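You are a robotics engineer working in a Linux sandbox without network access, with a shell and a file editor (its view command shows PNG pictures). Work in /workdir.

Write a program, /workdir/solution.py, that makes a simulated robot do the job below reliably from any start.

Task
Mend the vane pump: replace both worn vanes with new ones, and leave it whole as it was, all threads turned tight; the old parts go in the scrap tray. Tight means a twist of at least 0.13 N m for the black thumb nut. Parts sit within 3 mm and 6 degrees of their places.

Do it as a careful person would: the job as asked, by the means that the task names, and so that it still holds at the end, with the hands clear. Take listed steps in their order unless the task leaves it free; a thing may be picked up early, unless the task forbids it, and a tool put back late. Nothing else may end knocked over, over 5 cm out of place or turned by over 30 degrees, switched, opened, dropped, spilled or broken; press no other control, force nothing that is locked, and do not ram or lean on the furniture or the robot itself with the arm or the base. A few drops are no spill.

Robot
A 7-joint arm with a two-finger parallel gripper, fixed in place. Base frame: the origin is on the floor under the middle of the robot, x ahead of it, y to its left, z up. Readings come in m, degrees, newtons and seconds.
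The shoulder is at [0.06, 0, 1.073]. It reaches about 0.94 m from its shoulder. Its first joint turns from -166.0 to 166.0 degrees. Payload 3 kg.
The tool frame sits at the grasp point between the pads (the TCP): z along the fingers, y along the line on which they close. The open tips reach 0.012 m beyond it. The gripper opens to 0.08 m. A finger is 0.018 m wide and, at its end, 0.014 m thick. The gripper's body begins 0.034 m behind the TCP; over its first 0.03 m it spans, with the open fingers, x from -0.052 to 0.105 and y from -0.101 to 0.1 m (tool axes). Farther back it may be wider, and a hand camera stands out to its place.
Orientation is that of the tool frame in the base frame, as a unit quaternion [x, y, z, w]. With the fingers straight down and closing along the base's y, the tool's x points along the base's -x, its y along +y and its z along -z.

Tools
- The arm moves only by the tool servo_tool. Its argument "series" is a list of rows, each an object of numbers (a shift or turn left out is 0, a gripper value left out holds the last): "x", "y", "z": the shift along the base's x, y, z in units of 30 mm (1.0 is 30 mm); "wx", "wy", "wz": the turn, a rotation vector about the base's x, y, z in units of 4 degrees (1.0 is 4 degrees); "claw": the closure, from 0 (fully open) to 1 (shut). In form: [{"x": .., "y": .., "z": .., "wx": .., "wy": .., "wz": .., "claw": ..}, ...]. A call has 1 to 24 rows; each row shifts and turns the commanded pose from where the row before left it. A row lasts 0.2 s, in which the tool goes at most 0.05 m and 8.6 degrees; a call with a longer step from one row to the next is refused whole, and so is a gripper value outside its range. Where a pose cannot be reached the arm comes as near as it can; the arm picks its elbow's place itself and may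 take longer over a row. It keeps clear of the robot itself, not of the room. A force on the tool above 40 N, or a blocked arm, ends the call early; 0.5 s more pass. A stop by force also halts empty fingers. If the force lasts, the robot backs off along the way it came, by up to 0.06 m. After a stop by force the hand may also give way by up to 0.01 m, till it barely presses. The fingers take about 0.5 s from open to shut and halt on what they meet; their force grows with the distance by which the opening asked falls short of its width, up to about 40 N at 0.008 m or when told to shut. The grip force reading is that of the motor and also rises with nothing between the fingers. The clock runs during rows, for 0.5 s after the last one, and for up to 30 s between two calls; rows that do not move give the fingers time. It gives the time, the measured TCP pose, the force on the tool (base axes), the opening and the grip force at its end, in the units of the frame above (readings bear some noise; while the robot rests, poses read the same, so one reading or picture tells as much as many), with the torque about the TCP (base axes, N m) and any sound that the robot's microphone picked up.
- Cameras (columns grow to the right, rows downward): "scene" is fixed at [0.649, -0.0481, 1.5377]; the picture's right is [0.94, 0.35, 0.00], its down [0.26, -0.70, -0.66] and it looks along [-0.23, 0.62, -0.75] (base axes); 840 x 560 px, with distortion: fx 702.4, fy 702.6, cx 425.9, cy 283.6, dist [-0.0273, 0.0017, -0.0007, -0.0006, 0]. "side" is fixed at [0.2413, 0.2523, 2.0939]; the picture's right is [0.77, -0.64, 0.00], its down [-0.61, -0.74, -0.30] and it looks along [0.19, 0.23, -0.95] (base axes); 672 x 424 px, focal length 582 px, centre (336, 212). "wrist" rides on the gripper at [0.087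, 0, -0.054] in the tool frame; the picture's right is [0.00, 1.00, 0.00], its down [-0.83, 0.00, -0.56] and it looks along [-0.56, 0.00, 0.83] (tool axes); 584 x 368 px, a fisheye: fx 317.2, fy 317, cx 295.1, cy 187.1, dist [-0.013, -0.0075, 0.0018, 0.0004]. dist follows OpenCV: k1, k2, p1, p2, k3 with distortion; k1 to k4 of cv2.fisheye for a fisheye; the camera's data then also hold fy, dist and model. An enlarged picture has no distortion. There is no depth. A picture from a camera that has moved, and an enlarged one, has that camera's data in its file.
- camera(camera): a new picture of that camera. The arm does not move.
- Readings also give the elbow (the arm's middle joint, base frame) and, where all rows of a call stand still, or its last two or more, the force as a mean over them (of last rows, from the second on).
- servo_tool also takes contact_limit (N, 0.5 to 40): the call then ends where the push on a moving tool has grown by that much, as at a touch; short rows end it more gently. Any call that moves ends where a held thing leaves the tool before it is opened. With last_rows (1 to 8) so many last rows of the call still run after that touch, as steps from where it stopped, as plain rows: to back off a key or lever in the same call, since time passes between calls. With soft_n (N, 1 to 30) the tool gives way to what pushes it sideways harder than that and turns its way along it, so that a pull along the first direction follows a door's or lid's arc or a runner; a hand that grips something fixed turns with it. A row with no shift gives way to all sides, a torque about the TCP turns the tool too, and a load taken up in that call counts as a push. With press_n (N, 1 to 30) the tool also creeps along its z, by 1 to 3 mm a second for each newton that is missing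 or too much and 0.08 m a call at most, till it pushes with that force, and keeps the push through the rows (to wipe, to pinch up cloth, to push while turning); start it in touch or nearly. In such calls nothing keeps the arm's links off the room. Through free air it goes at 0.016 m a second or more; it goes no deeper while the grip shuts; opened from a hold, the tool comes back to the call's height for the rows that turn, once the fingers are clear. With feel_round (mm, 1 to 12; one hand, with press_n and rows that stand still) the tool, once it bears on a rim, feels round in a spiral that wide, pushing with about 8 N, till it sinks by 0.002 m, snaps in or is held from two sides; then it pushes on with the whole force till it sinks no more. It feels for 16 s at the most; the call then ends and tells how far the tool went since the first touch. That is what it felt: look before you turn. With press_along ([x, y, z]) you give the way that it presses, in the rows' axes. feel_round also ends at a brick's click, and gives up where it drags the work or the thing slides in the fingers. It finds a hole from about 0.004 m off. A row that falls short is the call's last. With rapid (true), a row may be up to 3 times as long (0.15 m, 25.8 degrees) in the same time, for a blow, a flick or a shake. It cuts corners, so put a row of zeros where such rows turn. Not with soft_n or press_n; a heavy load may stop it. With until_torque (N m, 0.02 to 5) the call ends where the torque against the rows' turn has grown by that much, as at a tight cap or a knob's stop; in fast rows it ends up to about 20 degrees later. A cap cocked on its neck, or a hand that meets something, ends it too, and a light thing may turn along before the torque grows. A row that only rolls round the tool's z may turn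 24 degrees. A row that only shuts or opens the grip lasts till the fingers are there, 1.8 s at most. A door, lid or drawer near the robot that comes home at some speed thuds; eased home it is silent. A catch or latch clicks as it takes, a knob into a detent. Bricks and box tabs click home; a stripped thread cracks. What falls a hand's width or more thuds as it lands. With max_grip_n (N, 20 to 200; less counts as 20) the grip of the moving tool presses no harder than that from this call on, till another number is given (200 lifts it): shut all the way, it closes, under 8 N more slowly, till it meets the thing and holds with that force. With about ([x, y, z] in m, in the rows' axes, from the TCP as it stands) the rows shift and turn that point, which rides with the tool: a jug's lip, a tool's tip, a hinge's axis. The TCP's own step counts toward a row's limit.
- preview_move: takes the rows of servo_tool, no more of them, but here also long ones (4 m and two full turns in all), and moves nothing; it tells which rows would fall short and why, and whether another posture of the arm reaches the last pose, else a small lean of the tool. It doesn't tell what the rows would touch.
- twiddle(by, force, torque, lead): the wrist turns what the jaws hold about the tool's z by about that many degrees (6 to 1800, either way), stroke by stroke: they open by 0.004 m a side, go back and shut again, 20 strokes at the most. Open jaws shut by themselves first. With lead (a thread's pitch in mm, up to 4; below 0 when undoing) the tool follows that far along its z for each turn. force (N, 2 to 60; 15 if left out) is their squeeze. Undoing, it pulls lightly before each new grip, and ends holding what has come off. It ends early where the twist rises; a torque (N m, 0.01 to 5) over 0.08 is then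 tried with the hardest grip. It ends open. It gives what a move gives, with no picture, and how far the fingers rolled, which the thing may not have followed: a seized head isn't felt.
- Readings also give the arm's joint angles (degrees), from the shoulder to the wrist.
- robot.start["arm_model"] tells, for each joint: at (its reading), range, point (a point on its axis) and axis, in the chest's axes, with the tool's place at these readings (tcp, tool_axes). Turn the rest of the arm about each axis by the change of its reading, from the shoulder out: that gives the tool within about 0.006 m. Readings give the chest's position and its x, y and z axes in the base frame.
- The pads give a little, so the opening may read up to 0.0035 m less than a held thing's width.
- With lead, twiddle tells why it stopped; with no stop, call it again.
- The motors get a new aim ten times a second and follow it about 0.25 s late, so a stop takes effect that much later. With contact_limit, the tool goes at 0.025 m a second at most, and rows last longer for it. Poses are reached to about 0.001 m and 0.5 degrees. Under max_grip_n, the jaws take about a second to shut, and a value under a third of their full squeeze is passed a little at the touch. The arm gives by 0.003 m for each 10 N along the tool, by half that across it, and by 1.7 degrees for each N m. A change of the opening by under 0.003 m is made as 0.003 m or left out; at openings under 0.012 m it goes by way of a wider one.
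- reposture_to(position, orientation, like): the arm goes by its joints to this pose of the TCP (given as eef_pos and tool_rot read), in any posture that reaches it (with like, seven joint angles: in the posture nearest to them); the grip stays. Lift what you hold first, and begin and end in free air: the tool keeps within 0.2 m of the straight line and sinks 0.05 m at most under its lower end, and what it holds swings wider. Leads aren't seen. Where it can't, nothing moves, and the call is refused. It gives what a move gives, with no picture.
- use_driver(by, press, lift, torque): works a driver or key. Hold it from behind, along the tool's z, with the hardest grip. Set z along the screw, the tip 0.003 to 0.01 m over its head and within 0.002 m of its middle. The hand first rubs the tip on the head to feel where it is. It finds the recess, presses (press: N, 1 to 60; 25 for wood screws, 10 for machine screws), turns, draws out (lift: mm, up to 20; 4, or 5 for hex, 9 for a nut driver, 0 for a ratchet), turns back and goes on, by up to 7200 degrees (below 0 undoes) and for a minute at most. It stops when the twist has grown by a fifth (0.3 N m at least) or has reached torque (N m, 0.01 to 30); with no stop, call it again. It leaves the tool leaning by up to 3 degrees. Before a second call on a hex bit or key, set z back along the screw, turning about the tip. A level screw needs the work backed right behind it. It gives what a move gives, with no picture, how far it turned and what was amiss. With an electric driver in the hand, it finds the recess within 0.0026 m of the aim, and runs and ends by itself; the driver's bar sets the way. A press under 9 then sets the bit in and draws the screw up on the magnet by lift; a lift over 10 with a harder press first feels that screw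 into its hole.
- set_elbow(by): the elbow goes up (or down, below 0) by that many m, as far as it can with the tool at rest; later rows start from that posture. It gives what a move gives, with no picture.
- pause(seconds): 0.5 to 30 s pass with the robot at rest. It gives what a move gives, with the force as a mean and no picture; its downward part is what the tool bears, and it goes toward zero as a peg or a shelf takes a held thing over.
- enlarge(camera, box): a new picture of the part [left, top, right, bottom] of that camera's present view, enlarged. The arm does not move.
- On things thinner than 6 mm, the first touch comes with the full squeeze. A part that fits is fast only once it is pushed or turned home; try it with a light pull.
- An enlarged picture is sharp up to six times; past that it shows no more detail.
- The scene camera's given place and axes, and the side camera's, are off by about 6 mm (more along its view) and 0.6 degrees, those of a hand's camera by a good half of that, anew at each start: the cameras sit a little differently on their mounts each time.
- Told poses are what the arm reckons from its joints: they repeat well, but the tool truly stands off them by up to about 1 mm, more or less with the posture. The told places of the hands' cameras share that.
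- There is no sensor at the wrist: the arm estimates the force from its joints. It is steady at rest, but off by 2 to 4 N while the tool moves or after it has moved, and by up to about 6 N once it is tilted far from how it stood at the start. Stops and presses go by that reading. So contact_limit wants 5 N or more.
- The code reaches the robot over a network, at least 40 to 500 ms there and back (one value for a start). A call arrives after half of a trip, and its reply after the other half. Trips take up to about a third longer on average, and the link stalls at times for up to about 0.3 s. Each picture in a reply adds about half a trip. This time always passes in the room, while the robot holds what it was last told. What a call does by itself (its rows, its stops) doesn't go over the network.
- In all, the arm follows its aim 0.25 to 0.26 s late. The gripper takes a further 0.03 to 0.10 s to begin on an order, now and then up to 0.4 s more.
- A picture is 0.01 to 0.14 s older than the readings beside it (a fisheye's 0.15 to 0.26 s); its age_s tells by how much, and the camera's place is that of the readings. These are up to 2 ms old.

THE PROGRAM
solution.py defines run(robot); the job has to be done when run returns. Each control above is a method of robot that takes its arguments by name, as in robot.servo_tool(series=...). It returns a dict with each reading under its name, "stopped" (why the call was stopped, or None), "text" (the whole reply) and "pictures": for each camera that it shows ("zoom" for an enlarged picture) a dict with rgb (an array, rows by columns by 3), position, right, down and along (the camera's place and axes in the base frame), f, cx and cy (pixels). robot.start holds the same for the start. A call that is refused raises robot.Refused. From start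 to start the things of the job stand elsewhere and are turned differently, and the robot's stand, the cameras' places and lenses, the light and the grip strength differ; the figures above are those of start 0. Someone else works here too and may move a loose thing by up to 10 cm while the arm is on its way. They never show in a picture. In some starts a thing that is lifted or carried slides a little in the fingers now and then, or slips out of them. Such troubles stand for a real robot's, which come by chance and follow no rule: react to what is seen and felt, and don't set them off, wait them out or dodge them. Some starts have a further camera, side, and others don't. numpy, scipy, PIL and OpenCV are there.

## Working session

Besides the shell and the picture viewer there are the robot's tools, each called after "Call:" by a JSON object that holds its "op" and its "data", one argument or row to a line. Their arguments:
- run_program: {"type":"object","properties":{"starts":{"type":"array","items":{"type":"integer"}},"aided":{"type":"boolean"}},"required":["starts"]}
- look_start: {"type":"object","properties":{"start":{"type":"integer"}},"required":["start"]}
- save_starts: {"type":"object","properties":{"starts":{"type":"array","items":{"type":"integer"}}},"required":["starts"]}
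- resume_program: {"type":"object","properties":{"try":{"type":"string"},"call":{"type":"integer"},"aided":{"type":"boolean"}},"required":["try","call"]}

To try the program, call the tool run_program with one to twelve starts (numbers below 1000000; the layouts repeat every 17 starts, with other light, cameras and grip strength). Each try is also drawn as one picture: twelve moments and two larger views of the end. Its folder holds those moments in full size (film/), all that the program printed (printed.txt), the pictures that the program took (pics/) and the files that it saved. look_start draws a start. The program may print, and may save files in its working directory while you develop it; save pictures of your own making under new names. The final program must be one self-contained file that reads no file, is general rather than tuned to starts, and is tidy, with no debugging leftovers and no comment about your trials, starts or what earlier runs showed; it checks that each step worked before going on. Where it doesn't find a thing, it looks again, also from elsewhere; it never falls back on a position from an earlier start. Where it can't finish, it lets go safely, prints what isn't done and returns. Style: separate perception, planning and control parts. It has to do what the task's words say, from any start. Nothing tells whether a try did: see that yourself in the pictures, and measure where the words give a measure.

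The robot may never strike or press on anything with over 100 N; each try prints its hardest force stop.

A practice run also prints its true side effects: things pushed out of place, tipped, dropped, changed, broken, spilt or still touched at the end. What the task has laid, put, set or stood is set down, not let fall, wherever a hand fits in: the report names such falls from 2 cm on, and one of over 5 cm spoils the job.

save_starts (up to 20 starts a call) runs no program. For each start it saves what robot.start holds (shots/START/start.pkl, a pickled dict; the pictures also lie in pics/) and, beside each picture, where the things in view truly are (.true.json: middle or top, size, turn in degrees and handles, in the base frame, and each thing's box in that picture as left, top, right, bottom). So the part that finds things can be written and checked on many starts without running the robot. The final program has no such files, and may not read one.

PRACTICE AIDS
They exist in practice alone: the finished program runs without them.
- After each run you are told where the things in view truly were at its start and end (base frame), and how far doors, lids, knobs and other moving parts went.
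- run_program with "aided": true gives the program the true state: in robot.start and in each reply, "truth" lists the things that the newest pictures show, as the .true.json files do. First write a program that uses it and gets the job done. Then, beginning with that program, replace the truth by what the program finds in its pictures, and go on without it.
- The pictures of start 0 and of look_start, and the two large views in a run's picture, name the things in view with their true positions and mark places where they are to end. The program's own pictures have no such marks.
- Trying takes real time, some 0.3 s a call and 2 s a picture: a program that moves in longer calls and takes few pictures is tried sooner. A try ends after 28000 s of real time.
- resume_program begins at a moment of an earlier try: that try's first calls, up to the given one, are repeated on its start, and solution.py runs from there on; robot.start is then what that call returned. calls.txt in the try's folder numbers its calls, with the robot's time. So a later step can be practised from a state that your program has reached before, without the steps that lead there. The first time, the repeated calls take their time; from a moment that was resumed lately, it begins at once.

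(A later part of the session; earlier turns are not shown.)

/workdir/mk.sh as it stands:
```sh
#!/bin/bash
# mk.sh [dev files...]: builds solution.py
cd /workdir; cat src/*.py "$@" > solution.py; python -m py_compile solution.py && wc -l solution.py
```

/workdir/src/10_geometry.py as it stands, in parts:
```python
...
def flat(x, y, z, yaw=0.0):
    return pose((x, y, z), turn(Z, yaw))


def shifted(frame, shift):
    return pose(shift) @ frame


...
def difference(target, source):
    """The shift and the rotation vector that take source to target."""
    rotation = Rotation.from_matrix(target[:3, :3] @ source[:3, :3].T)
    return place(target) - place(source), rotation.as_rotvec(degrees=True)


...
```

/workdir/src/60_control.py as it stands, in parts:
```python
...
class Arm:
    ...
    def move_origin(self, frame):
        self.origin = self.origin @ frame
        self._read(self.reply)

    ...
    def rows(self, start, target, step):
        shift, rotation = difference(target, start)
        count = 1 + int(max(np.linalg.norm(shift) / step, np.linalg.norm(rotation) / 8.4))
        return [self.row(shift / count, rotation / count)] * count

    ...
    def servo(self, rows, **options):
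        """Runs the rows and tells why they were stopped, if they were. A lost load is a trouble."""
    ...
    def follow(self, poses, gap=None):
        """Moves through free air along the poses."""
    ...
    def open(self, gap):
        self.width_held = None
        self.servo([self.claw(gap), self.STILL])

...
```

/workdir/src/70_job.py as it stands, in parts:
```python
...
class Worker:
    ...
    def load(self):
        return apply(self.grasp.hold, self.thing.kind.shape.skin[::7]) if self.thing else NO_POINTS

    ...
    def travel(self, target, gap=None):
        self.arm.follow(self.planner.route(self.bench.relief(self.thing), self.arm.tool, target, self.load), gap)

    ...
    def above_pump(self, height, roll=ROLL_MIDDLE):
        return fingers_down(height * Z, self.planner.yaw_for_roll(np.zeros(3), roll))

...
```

View /workdir/tmp/a.png

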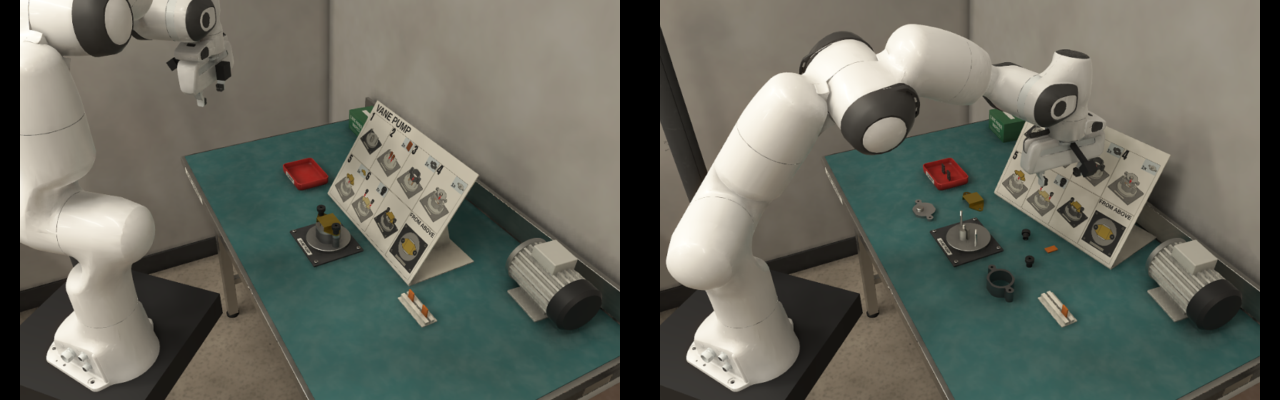

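```bash
cd /workdir && grep -n 'passed its limit' runs/011_start0/log.txt | cut -c1-300; grep -v '^    ' runs/011_start2/log.txt | sed -n '1,12p;50,70p' | cut -c1-200;  grep -v '^    ' runs/011_start6/log.txt | sed -n '1,12p;50,66p' | cut -c1-200; sed -n '/STEP take a thumb nut off t=92/,/STEP take a thumb nut off t=218/p' runs/011_start0/log.txt | cut -c1-200
```

```text
295:    #230 servo_2 t=611.6 [63.1, -35.1, 39.6] h=16 z=[0.71, 0.1, -0.7] F=[-1.0, 1.1, 0.1] T=-0.11 gap=15.5 q=[62, 47, -6, 96, -52, 55, -52]  stopped in row 1: the force on the tool passed its limit at 50 N (the readings are from after the stop); the commanded pose is now the measured one
 STEP find the pump t=0.0 #0
  EXCESS -2.381922444692691
  ORIGIN [ 49.43 724.16 740.55] -44.78 camera [-2.35 -0.6  -1.04] [-0.03  0.15 -0.02]
 STEP find the scrap tray and the new vanes t=44.2 #15
  SEARCH scrap tray r420 [([-298.0, -53.0, 12.0], 0.59)] cpu 2.9 pic 6
  INSPECT scrap tray 0.73 [-297.9, -52.9, 12.7] h=20 z=[0.0, 0.0, 1.0] TRUE err [-0.8, -0.2, 1.3] yaw 20 tilt 0 cpu 0.4 pic 8
  SEARCH vane rack r420 [([301.0, 69.0, 5.0], 0.54), ([-49.0, 188.0, 8.0], 0.42)] cpu 2.6 pic 8
  SEARCH vane rack r25 [([300.0, 69.0, 4.0], 0.69)] cpu 1.9 pic 10
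  INSPECT vane rack 0.69 [300.2, 68.9, 4.2] h=0 z=[0.0, -0.0, 1.0]  cpu 2.3 pic 10
  SEARCH new vane r50 [([326.0, 69.0, 18.0], 0.85)] cpu 2.0 pic 12
  SEARCH new vane r50 [([274.0, 69.0, 18.0], 0.84)] cpu 1.6 pic 12
 STEP take a thumb nut off t=93.6 #34
  RELEASE [-183.9, -8.0, 13.8] h=150 z=[-0.01, 0.0, -1.0]
  INSPECT new vane 0.92 [-184.0, -8.4, 14.1] h=150 z=[0.0, 0.0, -1.0] TRUE err [-0.9, -1.2, -0.3] yaw -30 tilt 1 cpu 0.4 pic 28
  PICK new vane [-174.3, -14.0, 26.9] h=-30 z=[0.0, 0.0, -1.0] w=4.0 o=24.0 back=0.0 cost=0.6 fit=True
  HOLD [ 9.89  0.46 -5.73] [0.01 1.54 0.12] TRUE err [9.5, -0.3, 5.7] yaw -0 tilt 0 pic 29
  FEEL from [15.7, -10.9, 84.9] h=0 z=[-0.03, 0.01, -1.0]
  FEEL to [17.4, -12.3, 84.7] h=-1 z=[-0.03, 0.01, -1.0]
  FEEL from [16.6, -13.1, 84.7] h=-0 z=[-0.03, 0.01, -1.0]
  FEEL to [15.4, -16.3, 72.9] h=-0 z=[-0.03, 0.0, -1.0]
  FEEL from [15.5, -16.1, 72.9] h=-0 z=[-0.03, 0.0, -1.0]
  FEEL to [12.4, -19.6, 72.3] h=2 z=[-0.03, 0.01, -1.0]
  FEEL from [12.3, -19.0, 72.3] h=1 z=[-0.03, 0.01, -1.0]
  FEEL to [10.6, -19.2, 72.5] h=2 z=[-0.03, 0.0, -1.0]
  FEEL from [9.5, -19.4, 72.3] h=1 z=[-0.03, 0.0, -1.0]
  FEEL to [6.3, -30.3, 57.5] h=2 z=[-0.03, 0.02, -1.0]
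Trouble in the step 'put a new vane in the rotor': it does not go in.
  PUT [-182.3, -7.5, 21.9] h=-0 z=[-0.03, -0.0, -1.0] thing [-184.0, -8.0, 14.5] h=180 z=[-0.0, -0.0, -1.0]
  RELEASE [-183.4, -7.6, 19.2] h=180 z=[0.0, -0.0, -1.0]
  SEARCH new vane r25 [([-194.0, -9.0, 14.0], 0.92)] cpu 1.9 pic 31
  INSPECT new vane 0.92 [-193.7, -8.6, 14.4] h=-0 z=[-0.0, -0.0, 1.0] TRUE err [-0.7, -1.4, -0.1] yaw -0 tilt 0 cpu 2.4 pic 31
  PICK new vane [-182.5, -8.6, 27.2] h=-0 z=[0.0, 0.0, -1.0] w=4.0 o=24.0 back=0.0 cost=0.6 fit=True
  HOLD [5.27 0.27 6.58] [  0.13 -48.11   0.2 ] TRUE err [4.2, -0.4, -6.2] yaw -0 tilt 0 pic 32
 STEP find the pump t=0.0 #0
  EXCESS 5.3896670910874604
  ORIGIN [100.83 624.25 740.2 ] -44.96 camera [-1.59 -0.52 -7.1 ] [ 0.31  0.11 -0.01]
 STEP find the scrap tray and the new vanes t=41.3 #15
  SEARCH scrap tray r420 [([-270.0, -50.0, 11.0], 0.54), ([-249.0, -41.0, 13.0], 0.41)] cpu 2.8 pic 6
  SEARCH scrap tray r25 [([-268.0, -47.0, 12.0], 0.73), ([-277.0, -67.0, 12.0], 0.28)] cpu 1.5 pic 8
  INSPECT scrap tray 0.73 [-268.2, -47.4, 12.3] h=-25 z=[0.0, -0.0, 1.0] TRUE err [1.7, 0.3, 0.5] yaw -25 tilt 0 cpu 1.9 pic 8
  SEARCH vane rack r420 [([301.0, 70.0, 5.0], 0.49)] cpu 2.5 pic 8
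  SEARCH vane rack r25 [([300.0, 69.0, 6.0], 0.62)] cpu 2.0 pic 10
  INSPECT vane rack 0.67 [300.0, 70.0, 3.8] h=-0 z=[-0.0, -0.0, 1.0]  cpu 2.4 pic 10
  SEARCH new vane r50 [([326.0, 70.0, 18.0], 0.85)] cpu 1.9 pic 12
  SEARCH new vane r50 [([274.0, 70.0, 18.0], 0.84)] cpu 1.6 pic 12
  INSPECT new vane 0.87 [326.0, 70.1, 17.9] h=-0 z=[0.0, 0.0, 1.0] TRUE err [0.4, -0.5, -0.9] yaw -0 tilt 0 cpu 0.4 pic 26
  PICK new vane [314.8, 70.2, 30.7] h=180 z=[-0.0, -0.0, -1.0] w=4.0 o=24.0 back=0.0 cost=0.7 fit=True
  HOLD [13.92  0.23  0.96] [ -0.12 -41.18  -0.34] TRUE err [12.8, -0.6, -1.6] yaw 180 tilt 1 pic 27
  FEEL from [3.4, -10.8, 84.6] h=-1 z=[0.65, -0.0, -0.76]
  FEEL to [23.6, -10.5, 66.4] h=0 z=[0.63, 0.01, -0.77]
  FEEL from [22.8, -9.8, 65.5] h=0 z=[0.63, 0.01, -0.77]
  FEEL to [40.4, -21.2, 48.2] h=4 z=[0.65, 0.04, -0.76]
  FEEL from [39.7, -20.8, 48.1] h=4 z=[0.65, 0.04, -0.76]
  FEEL to [55.6, -28.0, 38.9] h=4 z=[0.6, 0.08, -0.8]
  RELEASE [66.1, -26.9, 29.8] h=-174 z=[0.07, -0.02, 1.0]
  SEARCH new vane r25 [([58.0, -48.0, 8.0], 0.89)] cpu 1.5 pic 29
  INSPECT new vane 0.89 [57.8, -47.6, 8.1] h=-51 z=[-0.78, -0.63, -0.0] TRUE err [1.0, -1.0, 0.3] yaw 129 tilt 90 cpu 1.9 pic 29
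  PICK new vane [58.3, -48.2, 20.6] h=-51 z=[-0.16, 0.2, -0.97] w=29.0 o=49.0 back=0.0 cost=2.6 fit=False
  PUT [-153.5, -85.6, 17.8] h=-30 z=[-0.05, -0.09, -0.99] thing [-151.9, -88.0, 5.7] h=-28 z=[-0.5, -0.86, 0.1]
  RELEASE [-152.5, -87.4, 5.9] h=-28 z=[-0.5, -0.86, 0.1]
  INSPECT new vane 0.82 [-152.0, -88.4, 3.9] h=-29 z=[-0.48, -0.88, 0.03] TRUE err [1.3, -0.2, 2.1] yaw 150 tilt 90 cpu 0.4 pic 31
  PICK new vane [-152.3, -88.1, 14.8] h=-29 z=[0.11, -0.09, -0.99] w=29.0 o=49.0 back=0.0 cost=1.6 fit=False
 STEP take a thumb nut off t=92.8 #34
    #35 servo_17 t=101.4 [41.5, -0.7, 97.8] h=-172 z=[0.01, -0.0, -1.0] F=[-0.1, -0.3, -0.4] T=0.19 gap=36.4 q=[52, 40, -3, 94, 2, 44, 85]  
    #36 servo_1 t=102.4 [42.1, 0.3, 97.6] h=-173 z=[-0.0, 0.0, -1.0] F=[-0.9, 0.0, -0.5] T=0.15 gap=36.4 q=[51, 40, -3, 94, 3, 44, 85]  
    #37 servo_1 t=103.5 [42.1, 0.0, 97.4] h=-172 z=[-0.01, -0.01, -1.0] F=[-0.8, 0.7, -0.5] T=0.14 gap=36.4 q=[51, 40, -2, 94, 3, 45, 84]  
    #38 servo_1 t=104.5 [41.5, -0.5, 99.0] h=-172 z=[0.0, 0.0, -1.0] F=[-0.7, 0.3, -0.4] T=0.08 gap=36.4 q=[52, 40, -3, 94, 2, 44, 85]  
    #39 servo_1 t=105.6 [42.2, -0.0, 97.5] h=-173 z=[0.01, -0.0, -1.0] F=[-0.3, 0.5, -0.4] T=0.1 gap=36.4 q=[52, 40, -3, 94, 2, 44, 85]  
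    #40 servo_4 t=107.2 [42.2, 0.1, 83.4] h=-172 z=[-0.0, 0.0, -1.0] F=[-0.3, 0.2, 0.8] T=0.24 gap=36.4 q=[51, 42, -2, 94, 3, 43, 85] {'contact_limit': 8} 
    #41 servo_14 t=111.1 [42.7, 0.3, 83.9] h=91 z=[0.0, 0.01, -1.0] F=[2.5, -0.6, -1.3] T=0.07 gap=20.7 q=[13, 52, 43, 92, -43, 52, -153] {'max_grip_n': 200} 
    #42 servo_12 t=114.6 [41.2, 0.0, 83.2] h=-173 z=[0.0, -0.0, -1.0] F=[-0.7, -0.4, 0.0] T=0.19 gap=31.8 q=[52, 42, -3, 94, 3, 43, 85]  
    #43 servo_14 t=118.7 [42.8, -0.9, 83.6] h=92 z=[0.0, 0.0, -1.0] F=[-3.3, -1.5, -0.7] T=0.13 gap=20.7 q=[13, 52, 42, 92, -43, 52, -154] {'max_grip_n': 25} 
    #44 servo_12 t=122.7 [43.1, -0.2, 82.7] h=-172 z=[-0.01, 0.0, -1.0] F=[-1.4, -0.5, -0.2] T=0.13 gap=31.8 q=[54, 42, -6, 94, 6, 43, 82]  
    #45 servo_14 t=126.8 [42.9, 0.3, 83.6] h=92 z=[0.0, -0.0, -1.0] F=[1.2, -1.3, -1.8] T=0.16 gap=20.9 q=[15, 51, 40, 92, -41, 51, -155] {'max_grip_n': 25} 
    #46 servo_12 t=130.2 [41.4, 0.2, 82.8] h=-173 z=[0.0, -0.0, -1.0] F=[-1.1, 0.6, -0.2] T=0.15 gap=32.0 q=[55, 42, -7, 94, 7, 43, 83]  
    #47 servo_14 t=134.5 [42.7, -0.0, 83.6] h=91 z=[0.0, 0.0, -1.0] F=[-0.5, -0.2, -0.9] T=0.17 gap=21.1 q=[15, 51, 40, 92, -40, 51, -154] {'max_grip_n': 25} 
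    #48 servo_12 t=137.8 [42.4, -0.2, 83.2] h=-173 z=[-0.0, -0.0, -1.0] F=[-0.6, -1.2, -0.1] T=0.19 gap=32.1 q=[54, 42, -6, 94, 6, 43, 83]  
    #49 servo_14 t=141.8 [42.7, 0.3, 83.7] h=92 z=[0.01, -0.0, -1.0] F=[1.8, -0.3, -1.6] T=0.14 gap=21.3 q=[16, 51, 40, 92, -40, 51, -155] {'max_grip_n': 25} 
    #50 servo_12 t=145.5 [42.4, -0.1, 83.4] h=-172 z=[0.0, 0.0, -1.0] F=[0.4, 1.0, 0.1] T=0.18 gap=32.3 q=[54, 42, -6, 94, 6, 43, 83]  
    #51 servo_14 t=149.5 [42.8, 0.5, 83.2] h=92 z=[-0.0, 0.0, -1.0] F=[2.8, -2.1, -0.2] T=0.16 gap=21.3 q=[15, 52, 41, 92, -41, 51, -155] {'max_grip_n': 25} 
    #52 servo_12 t=153.0 [41.7, -0.2, 83.1] h=-173 z=[-0.0, -0.01, -1.0] F=[0.1, 0.1, -0.1] T=0.15 gap=32.3 q=[54, 42, -5, 94, 5, 44, 83]  
    #53 servo_14 t=157.2 [42.8, 0.8, 83.2] h=92 z=[0.0, -0.0, -1.0] F=[1.9, -0.3, -1.0] T=0.14 gap=21.1 q=[15, 51, 40, 91, -40, 52, -155] {'max_grip_n': 25} 
    #54 servo_12 t=160.7 [42.7, 0.2, 82.8] h=-173 z=[0.0, 0.01, -1.0] F=[-0.6, 1.0, 0.0] T=0.03 gap=32.0 q=[54, 42, -6, 94, 5, 43, 83]  
    #55 servo_14 t=164.9 [42.7, 1.0, 83.8] h=92 z=[-0.0, -0.0, -1.0] F=[2.8, -0.7, 0.1] T=0.18 gap=21.1 q=[15, 52, 41, 92, -41, 52, -154] {'max_grip_n': 25} 
    #56 servo_12 t=168.3 [41.0, 0.7, 82.7] h=-172 z=[-0.0, -0.0, -1.0] F=[-0.1, -0.5, 0.0] T=0.11 gap=32.0 q=[54, 42, -5, 94, 5, 43, 83]  
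    #57 servo_14 t=172.8 [42.5, -0.1, 84.1] h=92 z=[-0.0, 0.0, -1.0] F=[2.0, 0.8, -0.8] T=0.19 gap=21.3 q=[15, 51, 40, 92, -40, 51, -155] {'max_grip_n': 25} 
    #58 servo_12 t=176.3 [42.7, -0.4, 83.6] h=-172 z=[-0.0, 0.0, -1.0] F=[-0.2, -0.5, -1.1] T=0.18 gap=32.1 q=[54, 42, -5, 94, 5, 43, 83]  
    #59 servo_14 t=180.3 [42.5, 0.5, 84.1] h=92 z=[0.0, 0.0, -1.0] F=[2.1, -0.3, -1.0] T=0.14 gap=21.3 q=[15, 52, 41, 92, -41, 52, -154] {'max_grip_n': 25} 
    #60 servo_12 t=183.8 [42.4, -0.2, 82.9] h=-173 z=[-0.0, 0.0, -1.0] F=[-0.8, 0.9, 0.2] T=0.11 gap=32.1 q=[53, 42, -5, 94, 5, 43, 83]  
    #61 servo_5 t=185.7 [41.7, -0.5, 104.0] h=-172 z=[-0.0, 0.0, -1.0] F=[-0.1, 0.1, -0.3] T=0.07 gap=32.1 q=[54, 39, -5, 95, 4, 45, 83] {'contact_limit': 20} 
  PICK thumb nut [42.0, 0.0, 86.3] h=0 z=[0.0, 0.0, -1.0] w=22.0 o=42.0 back=0.0 cost=0.4 fit=True
    #62 servo_24 t=191.7 [42.4, -0.1, 104.5] h=-8 z=[-0.0, 0.0, -1.0] F=[-0.3, 0.9, 0.4] T=0.18 gap=42.2 q=[28, 42, 24, 94, -21, 47, -65]  
    #63 servo_4 t=193.3 [41.7, -0.0, 104.5] h=-0 z=[-0.0, 0.0, -1.0] F=[-0.5, 0.1, 0.2] T=0.15 gap=42.2 q=[27, 43, 25, 94, -23, 48, -72]  
    #64 servo_1 t=194.4 [41.7, -0.2, 103.5] h=-0 z=[-0.0, 0.0, -1.0] F=[-0.2, 0.2, 0.7] T=0.2 gap=42.2 q=[27, 43, 25, 94, -23, 47, -72]  
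    #65 servo_1 t=195.4 [41.8, 0.2, 104.8] h=0 z=[0.01, -0.0, -1.0] F=[-0.2, -0.3, 0.6] T=0.18 gap=42.2 q=[27, 43, 25, 93, -23, 48, -72]  
    #66 servo_1 t=196.5 [42.1, -1.0, 104.3] h=0 z=[-0.0, 0.01, -1.0] F=[-0.6, 0.3, 0.0] T=0.21 gap=42.2 q=[27, 42, 25, 94, -23, 47, -72]  
    #67 servo_1 t=197.5 [42.7, 0.3, 104.5] h=0 z=[-0.0, 0.0, -1.0] F=[-1.4, 0.0, 0.3] T=0.14 gap=42.2 q=[27, 43, 25, 94, -23, 48, -72]  
    #68 servo_5 t=199.4 [41.5, 0.5, 86.2] h=-0 z=[0.01, -0.0, -1.0] F=[-0.9, 0.7, 0.4] T=0.21 gap=42.2 q=[28, 45, 24, 93, -24, 47, -71] {'contact_limit': 8} 
    #69 servo_1 t=200.4 [41.5, 0.6, 86.6] h=0 z=[-0.0, 0.0, -1.0] F=[-1.2, 0.8, 0.4] T=0.21 gap=42.2 q=[28, 45, 24, 93, -23, 46, -72]  
    #70 servo_1 t=201.5 [42.3, -0.7, 85.3] h=-0 z=[0.0, -0.01, -1.0] F=[-0.5, 0.8, -0.4] T=0.22 gap=42.2 q=[28, 45, 24, 93, -24, 46, -71]  
    #71 servo_1 t=202.6 [41.6, 0.3, 87.1] h=0 z=[-0.0, 0.01, -1.0] F=[-0.9, 0.2, -1.1] T=0.12 gap=42.2 q=[28, 44, 24, 94, -24, 45, -71]  
    #72 servo_1 t=203.6 [41.7, 0.2, 85.8] h=0 z=[-0.0, 0.0, -1.0] F=[-0.8, 0.3, -1.0] T=0.19 gap=42.2 q=[28, 45, 24, 93, -23, 46, -72]  
    #73 servo_3 t=205.8 [41.7, -0.2, 85.9] h=0 z=[-0.0, -0.0, -1.0] F=[-1.4, 0.6, -0.7] T=0.15 gap=21.3 q=[28, 45, 24, 93, -23, 46, -72] {'max_grip_n': 30} 
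    #74 servo_3 t=207.3 [41.4, -0.1, 98.5] h=0 z=[-0.0, -0.0, -1.0] F=[-0.3, 0.7, -1.1] T=0.06 gap=21.3 q=[27, 43, 25, 93, -23, 47, -72] {'contact_limit': 20} 
  PUT [-152.0, -88.0, 24.0] h=0 z=[0.0, 0.0, -1.0] thing [-151.7, -88.0, 12.5] h=0 z=[0.0, 0.0, 1.0]
    #75 servo_15 t=211.2 [-151.2, -87.8, 54.5] h=-0 z=[-0.0, 0.0, -1.0] F=[-0.6, 0.6, -0.2] T=0.24 gap=21.3 q=[43, 43, 25, 103, -27, 39, -50]  
    #76 servo_7 t=213.5 [-151.7, -88.3, 30.1] h=-0 z=[-0.0, 0.0, -1.0] F=[-0.5, 0.7, 0.6] T=0.3 gap=21.3 q=[44, 46, 24, 102, -28, 37, -49] {'contact_limit': 7} 
    #77 servo_7 t=215.7 [-152.3, -88.1, 23.7] h=-0 z=[-0.0, 0.0, -1.0] F=[-0.9, 0.5, 0.8] T=0.15 gap=21.3 q=[44, 46, 23, 102, -29, 37, -49] {'contact_limit': 6} stopped in row 7: the force on the tool
  RELEASE [-152.0, -88.1, 12.2] h=-0 z=[0.0, -0.0, 1.0]
    #78 servo_2 t=216.9 [-152.4, -88.0, 23.7] h=-0 z=[-0.0, 0.0, -1.0] F=[-0.8, 0.8, 0.4] T=0.14 gap=42.2 q=[44, 46, 23, 102, -29, 37, -49]  
    #79 servo_5 t=218.8 [-152.4, -87.3, 44.0] h=-0 z=[-0.0, 0.0, -1.0] F=[0.4, 0.2, -0.2] T=0.19 gap=42.2 q=[43, 44, 24, 103, -28, 38, -50] {'contact_limit': 20} 
 STEP take a thumb nut off t=218.8 #79
```

```bash
cd /workdir && cat dev/arm0.py | head -70; cat dev/e5.py; grep -n "cmd\|command" dev/e7.py dev/e6.py | head -20
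```

```text
class Trouble(Exception):
    pass
class Lost(Trouble):
    pass

class Arm:
    def __init__(self, robot):
        self.robot = robot
        self._read(robot.start)
        self.aim = self.tool
        self.shoulder = 1000.0 * np.array(robot.start["chest position"]) + [60, 0, 0]

    def _read(self, reply):
        self.tool = pose(1000.0 * np.array(reply["eef_pos"]), Rotation.from_quat(reply["tool_rot"]).as_matrix())
        self.gap = 1000.0 * reply["finger_gap"]
        self.force = np.array(reply["contact_force"])
        self.joints = np.array(reply["joint angles"])
        self.text = reply["text"]
        return reply.get("stopped")

    def rows(self, start, target, step, turn_step=8.0):
        shift, rotation = difference(target, start)
        count = max(1, int(np.ceil(max(np.linalg.norm(shift) / step, np.linalg.norm(rotation) / turn_step))))
        values = np.concatenate([shift / 30.0, rotation / 4.0]) / count
        return [dict(zip(("x", "y", "z", "wx", "wy", "wz"), map(float, values))) for _ in range(count)]

    def servo(self, rows, target, **options):
        stopped = None
        for first in range(0, len(rows), 24):
            stopped = self._read(self.robot.servo_tool(series=rows[first:first + 24], **options))
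            if stopped:
                break
        shift, rotation = difference(target, self.tool)
        self.aim = self.tool if stopped or np.linalg.norm(shift) > 2.5 or np.linalg.norm(rotation) > 1.5 else target
        if stopped and "left the tool" in stopped:
            raise Lost(stopped)
        return stopped

    def move(self, target, step=30.0, gap=None, rest=0, may_stop=False, **options):
        rows = self.rows(self.aim, target, step) + [{"x": 0.0}] * rest
        if gap is not None:
            rows[0]["claw"] = 1.0 - gap / 80.0
        stopped = self.servo(rows, target, **options)
        if stopped and not may_stop:
            raise Trouble(stopped)
        return stopped

    def settle(self, target, across=(0.4, 0.4), tries=6):
        for k in range(tries):
            shift, rotation = difference(target, self.tool)
            local = shift @ self.tool[:3, :3]
            print('      err', np.round(local, 2), np.round(rotation, 2))
            if (np.abs(local) < [*across, 0.8]).all() and np.linalg.norm(rotation) < 0.4:
                break
            self.servo(self.rows(np.eye(4), nudge(0.7 * np.concatenate([shift, rotation])), 30.0), target)
        self.aim = target

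    def fingers(self, gap, rest=0, **options):
        self.servo([{"claw": 1.0 - gap / 80.0}] + [{"x": 0.0}] * rest, self.aim, **options)

    def reposture(self, target):
        azimuth = heading(place(target) - self.shoulder)
        roll = wrap(azimuth - heading(target[:3, 0]) + 180 + 45) - 45
        like = [azimuth, 40, 0, 95, 0, 45, roll]
        self._read(self.robot.reposture_to(position=list(map(float, place(target) / 1000)), like=list(map(float, like)),
                                           orientation=list(map(float, Rotation.from_matrix(target[:3, :3]).as_quat()))))
        self.aim = self.tool
def job(robot):
    a = Arm(robot); rng=np.random.default_rng(0)
    u=np.array([.70711,-.70711,0]); v=np.array([.70711,.70711,0])
    c=np.array([t for t in robot.start['truth'] if t['name']=='oil baffle'][0]['centre'])
    c=u*round(c@u/.025)*.025+v*round(c@v/.025)*.025; print(c)
    P = lambda U,V,z: c+u*U+v*V+Z*z
    a.go(P(0,0,.97), down(90)); a.go(P(0,0,.86), down(135))
    log=[]
    def mv(d,n=1,hold=0,w=(0,0,0),tag=''):
        rows=[dict(x=d[0]/n/30,y=d[1]/n/30,z=d[2]/n/30,wx=w[0]/4/n,wy=w[1]/4/n,wz=w[2]/4/n)]*n+[dict(x=0.)]*hold
        p0=a.p;R0=a.R; o=robot.servo_tool(series=[{k:float(x) for k,x in r.items()} for r in rows]); a.last=o
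        m=(a.p-p0)*1e3; r=Rot.from_matrix(a.R@R0.T).as_rotvec(degrees=True)
        print(tag,'cmd',np.round(d,2),'moved',np.round(m,1),'rot',np.round(r,2),'q',o['joint angles'],o['contact_force'])
        log.append((tag,d,w,n,hold,p0,a.p,R0,a.R,o['joint angles']))
    for k in range(3): mv([0,0,0],tag='zero')
    for ax in range(3):
        for s in (.2,.2,.2,.2,.2,-.2,-.2,-.2,-.2,-.2,1,1,-1,-1): mv(np.eye(3)[ax]*s,tag=f'ax{ax}')
    for k in range(20): mv(rng.normal(0,.4,3),tag='rand')
    for k in range(12): mv(rng.normal(0,.4,3),hold=3,tag='randhold')
    for k in range(12): mv(rng.normal(0,.4,3),n=4,tag='randslow')
    for k in range(4):
        mv([0,0,10],n=2,tag='up'); mv([0,0,-10],n=2,tag='down')
    for k in range(10): mv([0,0,-2],tag='step')
    pickle.dump(log,open('log.pkl','wb'))
```

```bash
cd /workdir && cat > dev/x1.py <<'EOF'

def _main(j):
    a = j.arm
    c = np.array([t for t in a.robot.start['truth'] if t['name']=='oil baffle'][0]['centre'])*1e3
    a.move_origin(flat(c[0], c[1], 740, -45))
    T = j.above_pump(130.0); j.travel(j.above_pump(280.0)); j.travel(T)
    def err(T): return np.concatenate(difference(a.tool, T))
    for name, still in (('open', 0), ('open', 2), ('meas', 0), ('meas', 2)):
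        a.follow([T]); E = []; last = a.tool
        for k in range(30):
            G = shifted(T, (k % 2) * np.array([0, 0, 15.]))
            a.servo(a.rows(last if name == 'open' else a.tool, G, 4.0) + [a.STILL] * still); last = G; E.append(err(G))
        E = np.array(E); print(' R', name, still, 'sd', E.std(0), 'mean', E[::2].mean(0), E[1::2].mean(0), 'lag1', [round(np.corrcoef(E[1:, i], E[:-1, i])[0, 1], 2) for i in range(3)])
        print(' R', E[:, 0]); print(' R', E[:, 2])
EOF
./mk.sh dev/trace2.py dev/x1.py
```

```text
1727 solution.py
```

Call:
{"op": "run_program", "data": {
  "starts": [0,8],
  "aided": true
}}

```text
start 0: the program ran to its end; ended at 232 s after 126 calls; force stops 0; side effects: none; picture: runs/012_start0/film.png
truly, at the start (base frame, m): stator ring middle [0.477, 0.548, 0.771], turned -45.0 degrees; end cover middle [0.477, 0.548, 0.795], turned -45.0 degrees; oil baffle middle [0.477, 0.548, 0.801], turned -45.0 degrees; new vane middle [0.72, 0.404, 0.759], turned -45.0 degrees; new vane middle [0.757, 0.367, 0.759], turned -45.0 degrees; black thumb nut middle [0.447, 0.578, 0.808], turned -45.0 degrees; black thumb nut middle [0.507, 0.518, 0.808], turned -45.0 degrees; scrap tray top [0.322, 0.787, 0.744], turned -13.0 degrees
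truly, at the end (base frame, m): stator ring middle [0.477, 0.548, 0.771], turned -45.0 degrees; end cover middle [0.477, 0.548, 0.795], turned -45.0 degrees; oil baffle middle [0.477, 0.548, 0.801], turned -45.0 degrees; new vane middle [0.72, 0.404, 0.759], turned -45.0 degrees; new vane middle [0.757, 0.367, 0.759], turned -45.0 degrees; black thumb nut middle [0.447, 0.578, 0.808], turned -45.0 degrees; black thumb nut middle [0.507, 0.518, 0.808], turned -45.0 degrees; scrap tray top [0.322, 0.787, 0.744], turned -13.0 degrees; scrap tray middle [0.322, 0.787, 0.752], turned -13.0 degrees; vane pump leaflet middle [0.627, 0.842, 0.873], turned -44.0 degrees

start 8: the program ran to its end; ended at 200 s after 126 calls; force stops 0; side effects: none; picture: runs/012_start8/film.png
truly, at the start (base frame, m): stator ring middle [0.336, 0.477, 0.771], turned -45.0 degrees; end cover middle [0.336, 0.477, 0.795], turned -45.0 degrees; oil baffle middle [0.336, 0.477, 0.801], turned -45.0 degrees; new vane middle [0.579, 0.333, 0.759], turned -45.0 degrees; new vane middle [0.616, 0.296, 0.759], turned -45.0 degrees; black thumb nut middle [0.306, 0.507, 0.808], turned -45.0 degrees; black thumb nut middle [0.366, 0.448, 0.808], turned -45.0 degrees; scrap tray top [0.173, 0.742, 0.744], turned -45.0 degrees; scrap tray middle [0.173, 0.742, 0.752], turned -45.0 degrees
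truly, at the end (base frame, m): stator ring middle [0.336, 0.477, 0.771], turned -45.0 degrees; end cover middle [0.336, 0.477, 0.795], turned -45.0 degrees; oil baffle middle [0.336, 0.477, 0.801], turned -45.0 degrees; new vane middle [0.579, 0.333, 0.759], turned -45.0 degrees; new vane middle [0.616, 0.296, 0.759], turned -45.0 degrees; black thumb nut middle [0.306, 0.507, 0.808], turned -45.0 degrees; black thumb nut middle [0.366, 0.448, 0.808], turned -45.0 degrees; scrap tray top [0.173, 0.742, 0.744], turned -45.0 degrees; vane pump leaflet middle [0.483, 0.596, 0.873], turned -45.0 degrees; scrap tray middle [0.173, 0.742, 0.752], turned -45.0 degrees
```

```bash
cd /workdir && grep -h '^ R\|CRASH' runs/012_start*/log.txt
```

```text
 R open 0 sd [0.23 0.28 0.3  0.   0.   0.  ] mean [ 0.12 -0.34 -0.31 -0.22 -0.13 -0.03] [ 0.07 -0.43 -0.02 -0.22 -0.13 -0.03] lag1 [np.float64(0.5), np.float64(0.33), np.float64(-0.21)]
 R [-0.21  0.07 -0.21 -0.14 -0.21 -0.07 -0.21 -0.14 -0.07 -0.07  0.21  0.21  0.14  0.21  0.78  0.28  0.28  0.14  0.42 -0.07  0.07 -0.    0.   -0.14  0.21  0.35  0.21  0.42  0.35  0.  ]
 R [ 0.3  0.3 -0.4  0.5 -0.3  0.1  0.  -0.4 -0.1 -0.5 -0.5 -0.1 -0.1  0.  -0.1  0.2 -0.1  0.2 -0.6  0.  -0.6  0.1 -0.6 -0.2 -0.5  0.  -0.4 -0.2 -0.6 -0.3]
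 R open 2 sd [0.26 0.27 0.25 0.   0.   0.  ] mean [-0.16  0.3  -0.41  0.23  0.02 -0.03] [-0.16  0.18 -0.3   0.23  0.02 -0.03] lag1 [np.float64(0.29), np.float64(0.29), np.float64(-0.34)]
 R [ 0.28  0.28 -0.   -0.35 -0.28 -0.35 -0.07 -0.42  0.    0.14 -0.   -0.07 -0.42 -0.28 -0.64  0.35  0.07 -0.35 -0.14 -0.21 -0.14 -0.07 -0.    0.14 -0.14 -0.21 -0.57 -0.28 -0.42 -0.71]
 R [-0.2 -0.3 -0.6 -0.1 -0.4 -0.3 -0.5 -0.6 -0.7 -0.5 -0.3 -0.4 -0.3  0.1 -0.6 -0.2 -0.5  0.1 -0.7  0.  -0.6 -0.1  0.1 -0.2 -0.5 -0.6 -0.2 -0.6 -0.1 -0.8]
 R meas 0 sd [0.36 0.42 0.38 0.22 0.15 0.21] mean [ 0.05  0.09 -0.05  0.05  0.01  0.03] [-0.04 -0.15  0.15 -0.05 -0.01  0.  ] lag1 [np.float64(-0.21), np.float64(-0.54), np.float64(-0.23)]
 R [ 1.13 -0.21 -0.42  0.42 -0.35 -0.28  0.35  0.28 -0.21 -0.21  0.07  0.07  0.07  0.57 -0.07  0.07 -0.07 -0.07  0.28 -0.49 -0.21 -0.07  0.14 -0.49  0.14 -0.35  0.    0.64 -0.14 -0.42]
 R [ 0.4  0.6 -0.2  0.1 -0.2 -0.2  0.7 -0.6 -0.5  0.5  0.2  0.3  0.   0.4  0.   0.1 -0.5  0.6  0.2  0.2 -0.6  0.3 -0.1  0.1  0.1 -0.3 -0.5  0.6  0.3 -0.5]
 R meas 2 sd [0.32 0.25 0.32 0.11 0.08 0.21] mean [-0.02  0.03 -0.06  0.01 -0.01  0.06] [ 0.05 -0.02  0.01  0.01  0.   -0.04] lag1 [np.float64(-0.17), np.float64(-0.17), np.float64(-0.36)]
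 R [-0.    0.64 -0.42 -0.35  0.14  0.21  0.   -0.   -0.14 -0.07  0.49  0.57 -0.42  0.21  0.14  0.   -0.49  0.21 -0.   -0.78  0.28  0.21 -0.35 -0.21  0.42  0.07  0.   -0.   -0.    0.  ]
 R [-0.5  0.2  0.1  0.  -0.1 -0.3  0.8 -0.5  0.4 -0.4 -0.4 -0.4 -0.2  0.2  0.2  0.3 -0.4  0.3  0.   0.3 -0.3  0.3  0.2  0.1 -0.6  0.1 -0.1  0.1  0.  -0.1]
 R open 0 sd [0.22 0.2  0.22 0.02 0.02 0.02] mean [ 0.38 -0.32  0.03 -0.04  0.34 -0.15] [ 0.48 -0.49  0.29 -0.05  0.33 -0.15] lag1 [np.float64(0.36), np.float64(0.22), np.float64(-0.43)]
 R [0.07 0.21 0.21 0.35 0.21 0.21 0.35 0.35 0.42 0.64 0.42 0.49 0.28 0.35 0.64 0.14 0.49 0.28 0.35 0.71 0.57 1.06 0.57 0.78 0.64 0.71 0.42 0.28 0.07 0.57]
 R [ 0.   0.5  0.   0.3 -0.1  0.5 -0.2  0.5  0.  -0.1  0.   0.2  0.1  0.6 -0.2  0.3  0.2  0.2  0.   0.  -0.1  0.4  0.2  0.1  0.1  0.1  0.   0.5  0.4  0.3]
 R open 2 sd [0.14 0.22 0.26 0.   0.   0.  ] mean [-0.03  0.07 -0.01  0.07  0.36  0.33] [ 0.02 -0.02  0.19  0.07  0.36  0.33] lag1 [np.float64(0.18), np.float64(0.64), np.float64(-0.28)]
 R [-0.07 -0.    0.14 -0.07 -0.07 -0.14 -0.14  0.07 -0.14 -0.14  0.14  0.   -0.14  0.   -0.   -0.    0.21  0.14 -0.35 -0.21 -0.07 -0.   -0.    0.07  0.07  0.21  0.07  0.07 -0.07  0.28]
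 R [ 0.1 -0.1  0.   0.   0.1  0.3 -0.3  0.2  0.1  0.  -0.2  0.4  0.1 -0.1 -0.1  0.1 -0.4  0.5  0.3 -0.3  0.   0.2 -0.2  0.7  0.2  0.5 -0.2  0.4  0.3  0. ]
 R meas 0 sd [0.31 0.41 0.46 0.2  0.15 0.15] mean [-0.06  0.12 -0.05 -0.09 -0.01 -0.  ] [ 0.09 -0.16  0.09  0.06 -0.01  0.03] lag1 [np.float64(-0.29), np.float64(-0.31), np.float64(-0.61)]
 R [-0.07  0.07  0.21  0.42 -0.07  0.28  0.   -0.49  0.14 -0.07 -0.49  0.85 -0.21 -0.14  0.07  0.07  0.49 -0.14 -0.35  0.14  0.35  0.07 -0.   -0.14 -0.14  0.14 -0.07  0.21 -0.78  0.14]
 R [ 0.1 -0.4  0.5 -0.8  0.6 -0.4  0.1  0.3 -0.5  0.6 -0.5  0.5 -0.9  0.8 -0.2 -0.3 -0.3  0.4 -0.3 -0.1  0.3  0.4  0.4 -0.4  0.4  0.3 -0.6 -0.1  0.2  0.6]
 R meas 2 sd [0.37 0.37 0.23 0.2  0.16 0.17] mean [ 0.05  0.09 -0.11  0.    0.04  0.04] [-0.05 -0.05  0.05  0.   -0.04 -0.02] lag1 [np.float64(-0.45), np.float64(-0.25), np.float64(-0.22)]
 R [ 0.35 -0.35  0.85 -0.57  0.57 -0.28 -0.28 -0.14 -0.21 -0.21  0.35  0.07 -0.14 -0.64  0.28  0.64 -0.71  0.28  0.14  0.07 -0.28  0.07 -0.21  0.28 -0.   -0.07 -0.42  0.14  0.49 -0.07]
 R [-0.2  0.2  0.2 -0.1  0.   0.1  0.  -0.1  0.1  0.5 -0.4 -0.3 -0.2  0.   0.   0.   0.   0.1  0.1 -0.1 -0.3  0.5 -0.3  0.1 -0.3 -0.4  0.1  0.1 -0.4  0.1]
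```

```bash
cd /workdir && ls runs; python - <<'EOF'
import sys,glob,pickle,numpy as np
for run in ('009_start9','010_start9','009_start10','010_start10'):
    last={}
    for f in sorted(glob.glob(f'/workdir/runs/{run}/shots/*.pkl')):
        e=pickle.load(open(f,'rb'))
        for t in e.get('truth') or []:
            if t['name'] in ('stator ring','end cover','oil baffle','scrap tray') and 'centre' in t:
                v=(t['centre'],t['yaw'],t['tilt'])
                if t['name'] in last and np.linalg.norm(np.subtract(last[t['name']][0],v[0]))>.004: print(run,f[-7:],e['name'],t['name'],v)
                last[t['name']]=v
EOF
```

```text
002_start3
003_start3
004_start3
005_start3
006_start0
006_start9
007_start0
007_start9
008_start0
008_start9
009_start0
009_start14
009_start2
009_start5
009_start7
009_start9
010_start0
010_start1
010_start10
010_start11
010_start13
010_start17
010_start2
010_start4
011_start0
011_start2
011_start6
011_start8
012_start0
012_start8
009_start9 009.pkl baffle_hand oil baffle ([0.339, 0.24, 0.843], -45.0, 0)
009_start9 010.pkl cover_gripped oil baffle ([0.339, 0.24, 0.747], -45.0, 0)
009_start9 011.pkl cover_hand end cover ([0.431, 0.148, 0.845], -45.0, 0)
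009_start9 012.pkl ring_gripped end cover ([0.431, 0.149, 0.749], -45.0, 0)
009_start9 013.pkl ring_hand stator ring ([0.505, 0.237, 0.843], -45.0, 0)
009_start9 014.pkl rotor stator ring ([0.506, 0.237, 0.755], -45.0, 0)
009_start9 041.pkl ring_over stator ring ([0.52, 0.155, 0.755], -47.0, 0)
009_start9 044.pkl cover_over end cover ([0.407, 0.407, 0.845], -45.0, 0)
009_start9 045.pkl cover_on end cover ([0.407, 0.406, 0.803], -45.0, 0)
009_start9 047.pkl baffle_over oil baffle ([0.406, 0.406, 0.843], -45.0, 0)
009_start9 048.pkl baffle_on oil baffle ([0.406, 0.407, 0.809], -45.0, 0)
009_start9 051.pkl done end cover ([0.406, 0.406, 0.795], -45.0, 0)
009_start9 051.pkl done oil baffle ([0.406, 0.406, 0.801], -45.0, 0)
010_start10 006.pkl baffle_hand oil baffle ([0.392, 0.421, 0.842], -45.0, 0)
010_start10 007.pkl cover_hand end cover ([0.477, 0.336, 0.846], -45.0, 0)
010_start10 007.pkl cover_hand oil baffle ([0.393, 0.421, 0.747], -45.0, 0)
010_start10 008.pkl ring_hand stator ring ([0.598, 0.327, 0.843], -45.0, 0)
010_start10 008.pkl ring_hand end cover ([0.477, 0.336, 0.749], -45.0, 0)
010_start10 009.pkl vane_try stator ring ([0.598, 0.329, 0.755], -45.0, 0)
010_start10 019.pkl ring_on stator ring ([0.513, 0.513, 0.771], -45.0, 0)
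010_start10 023.pkl abort end cover ([0.549, 0.286, 0.749], -48.0, 0)
```

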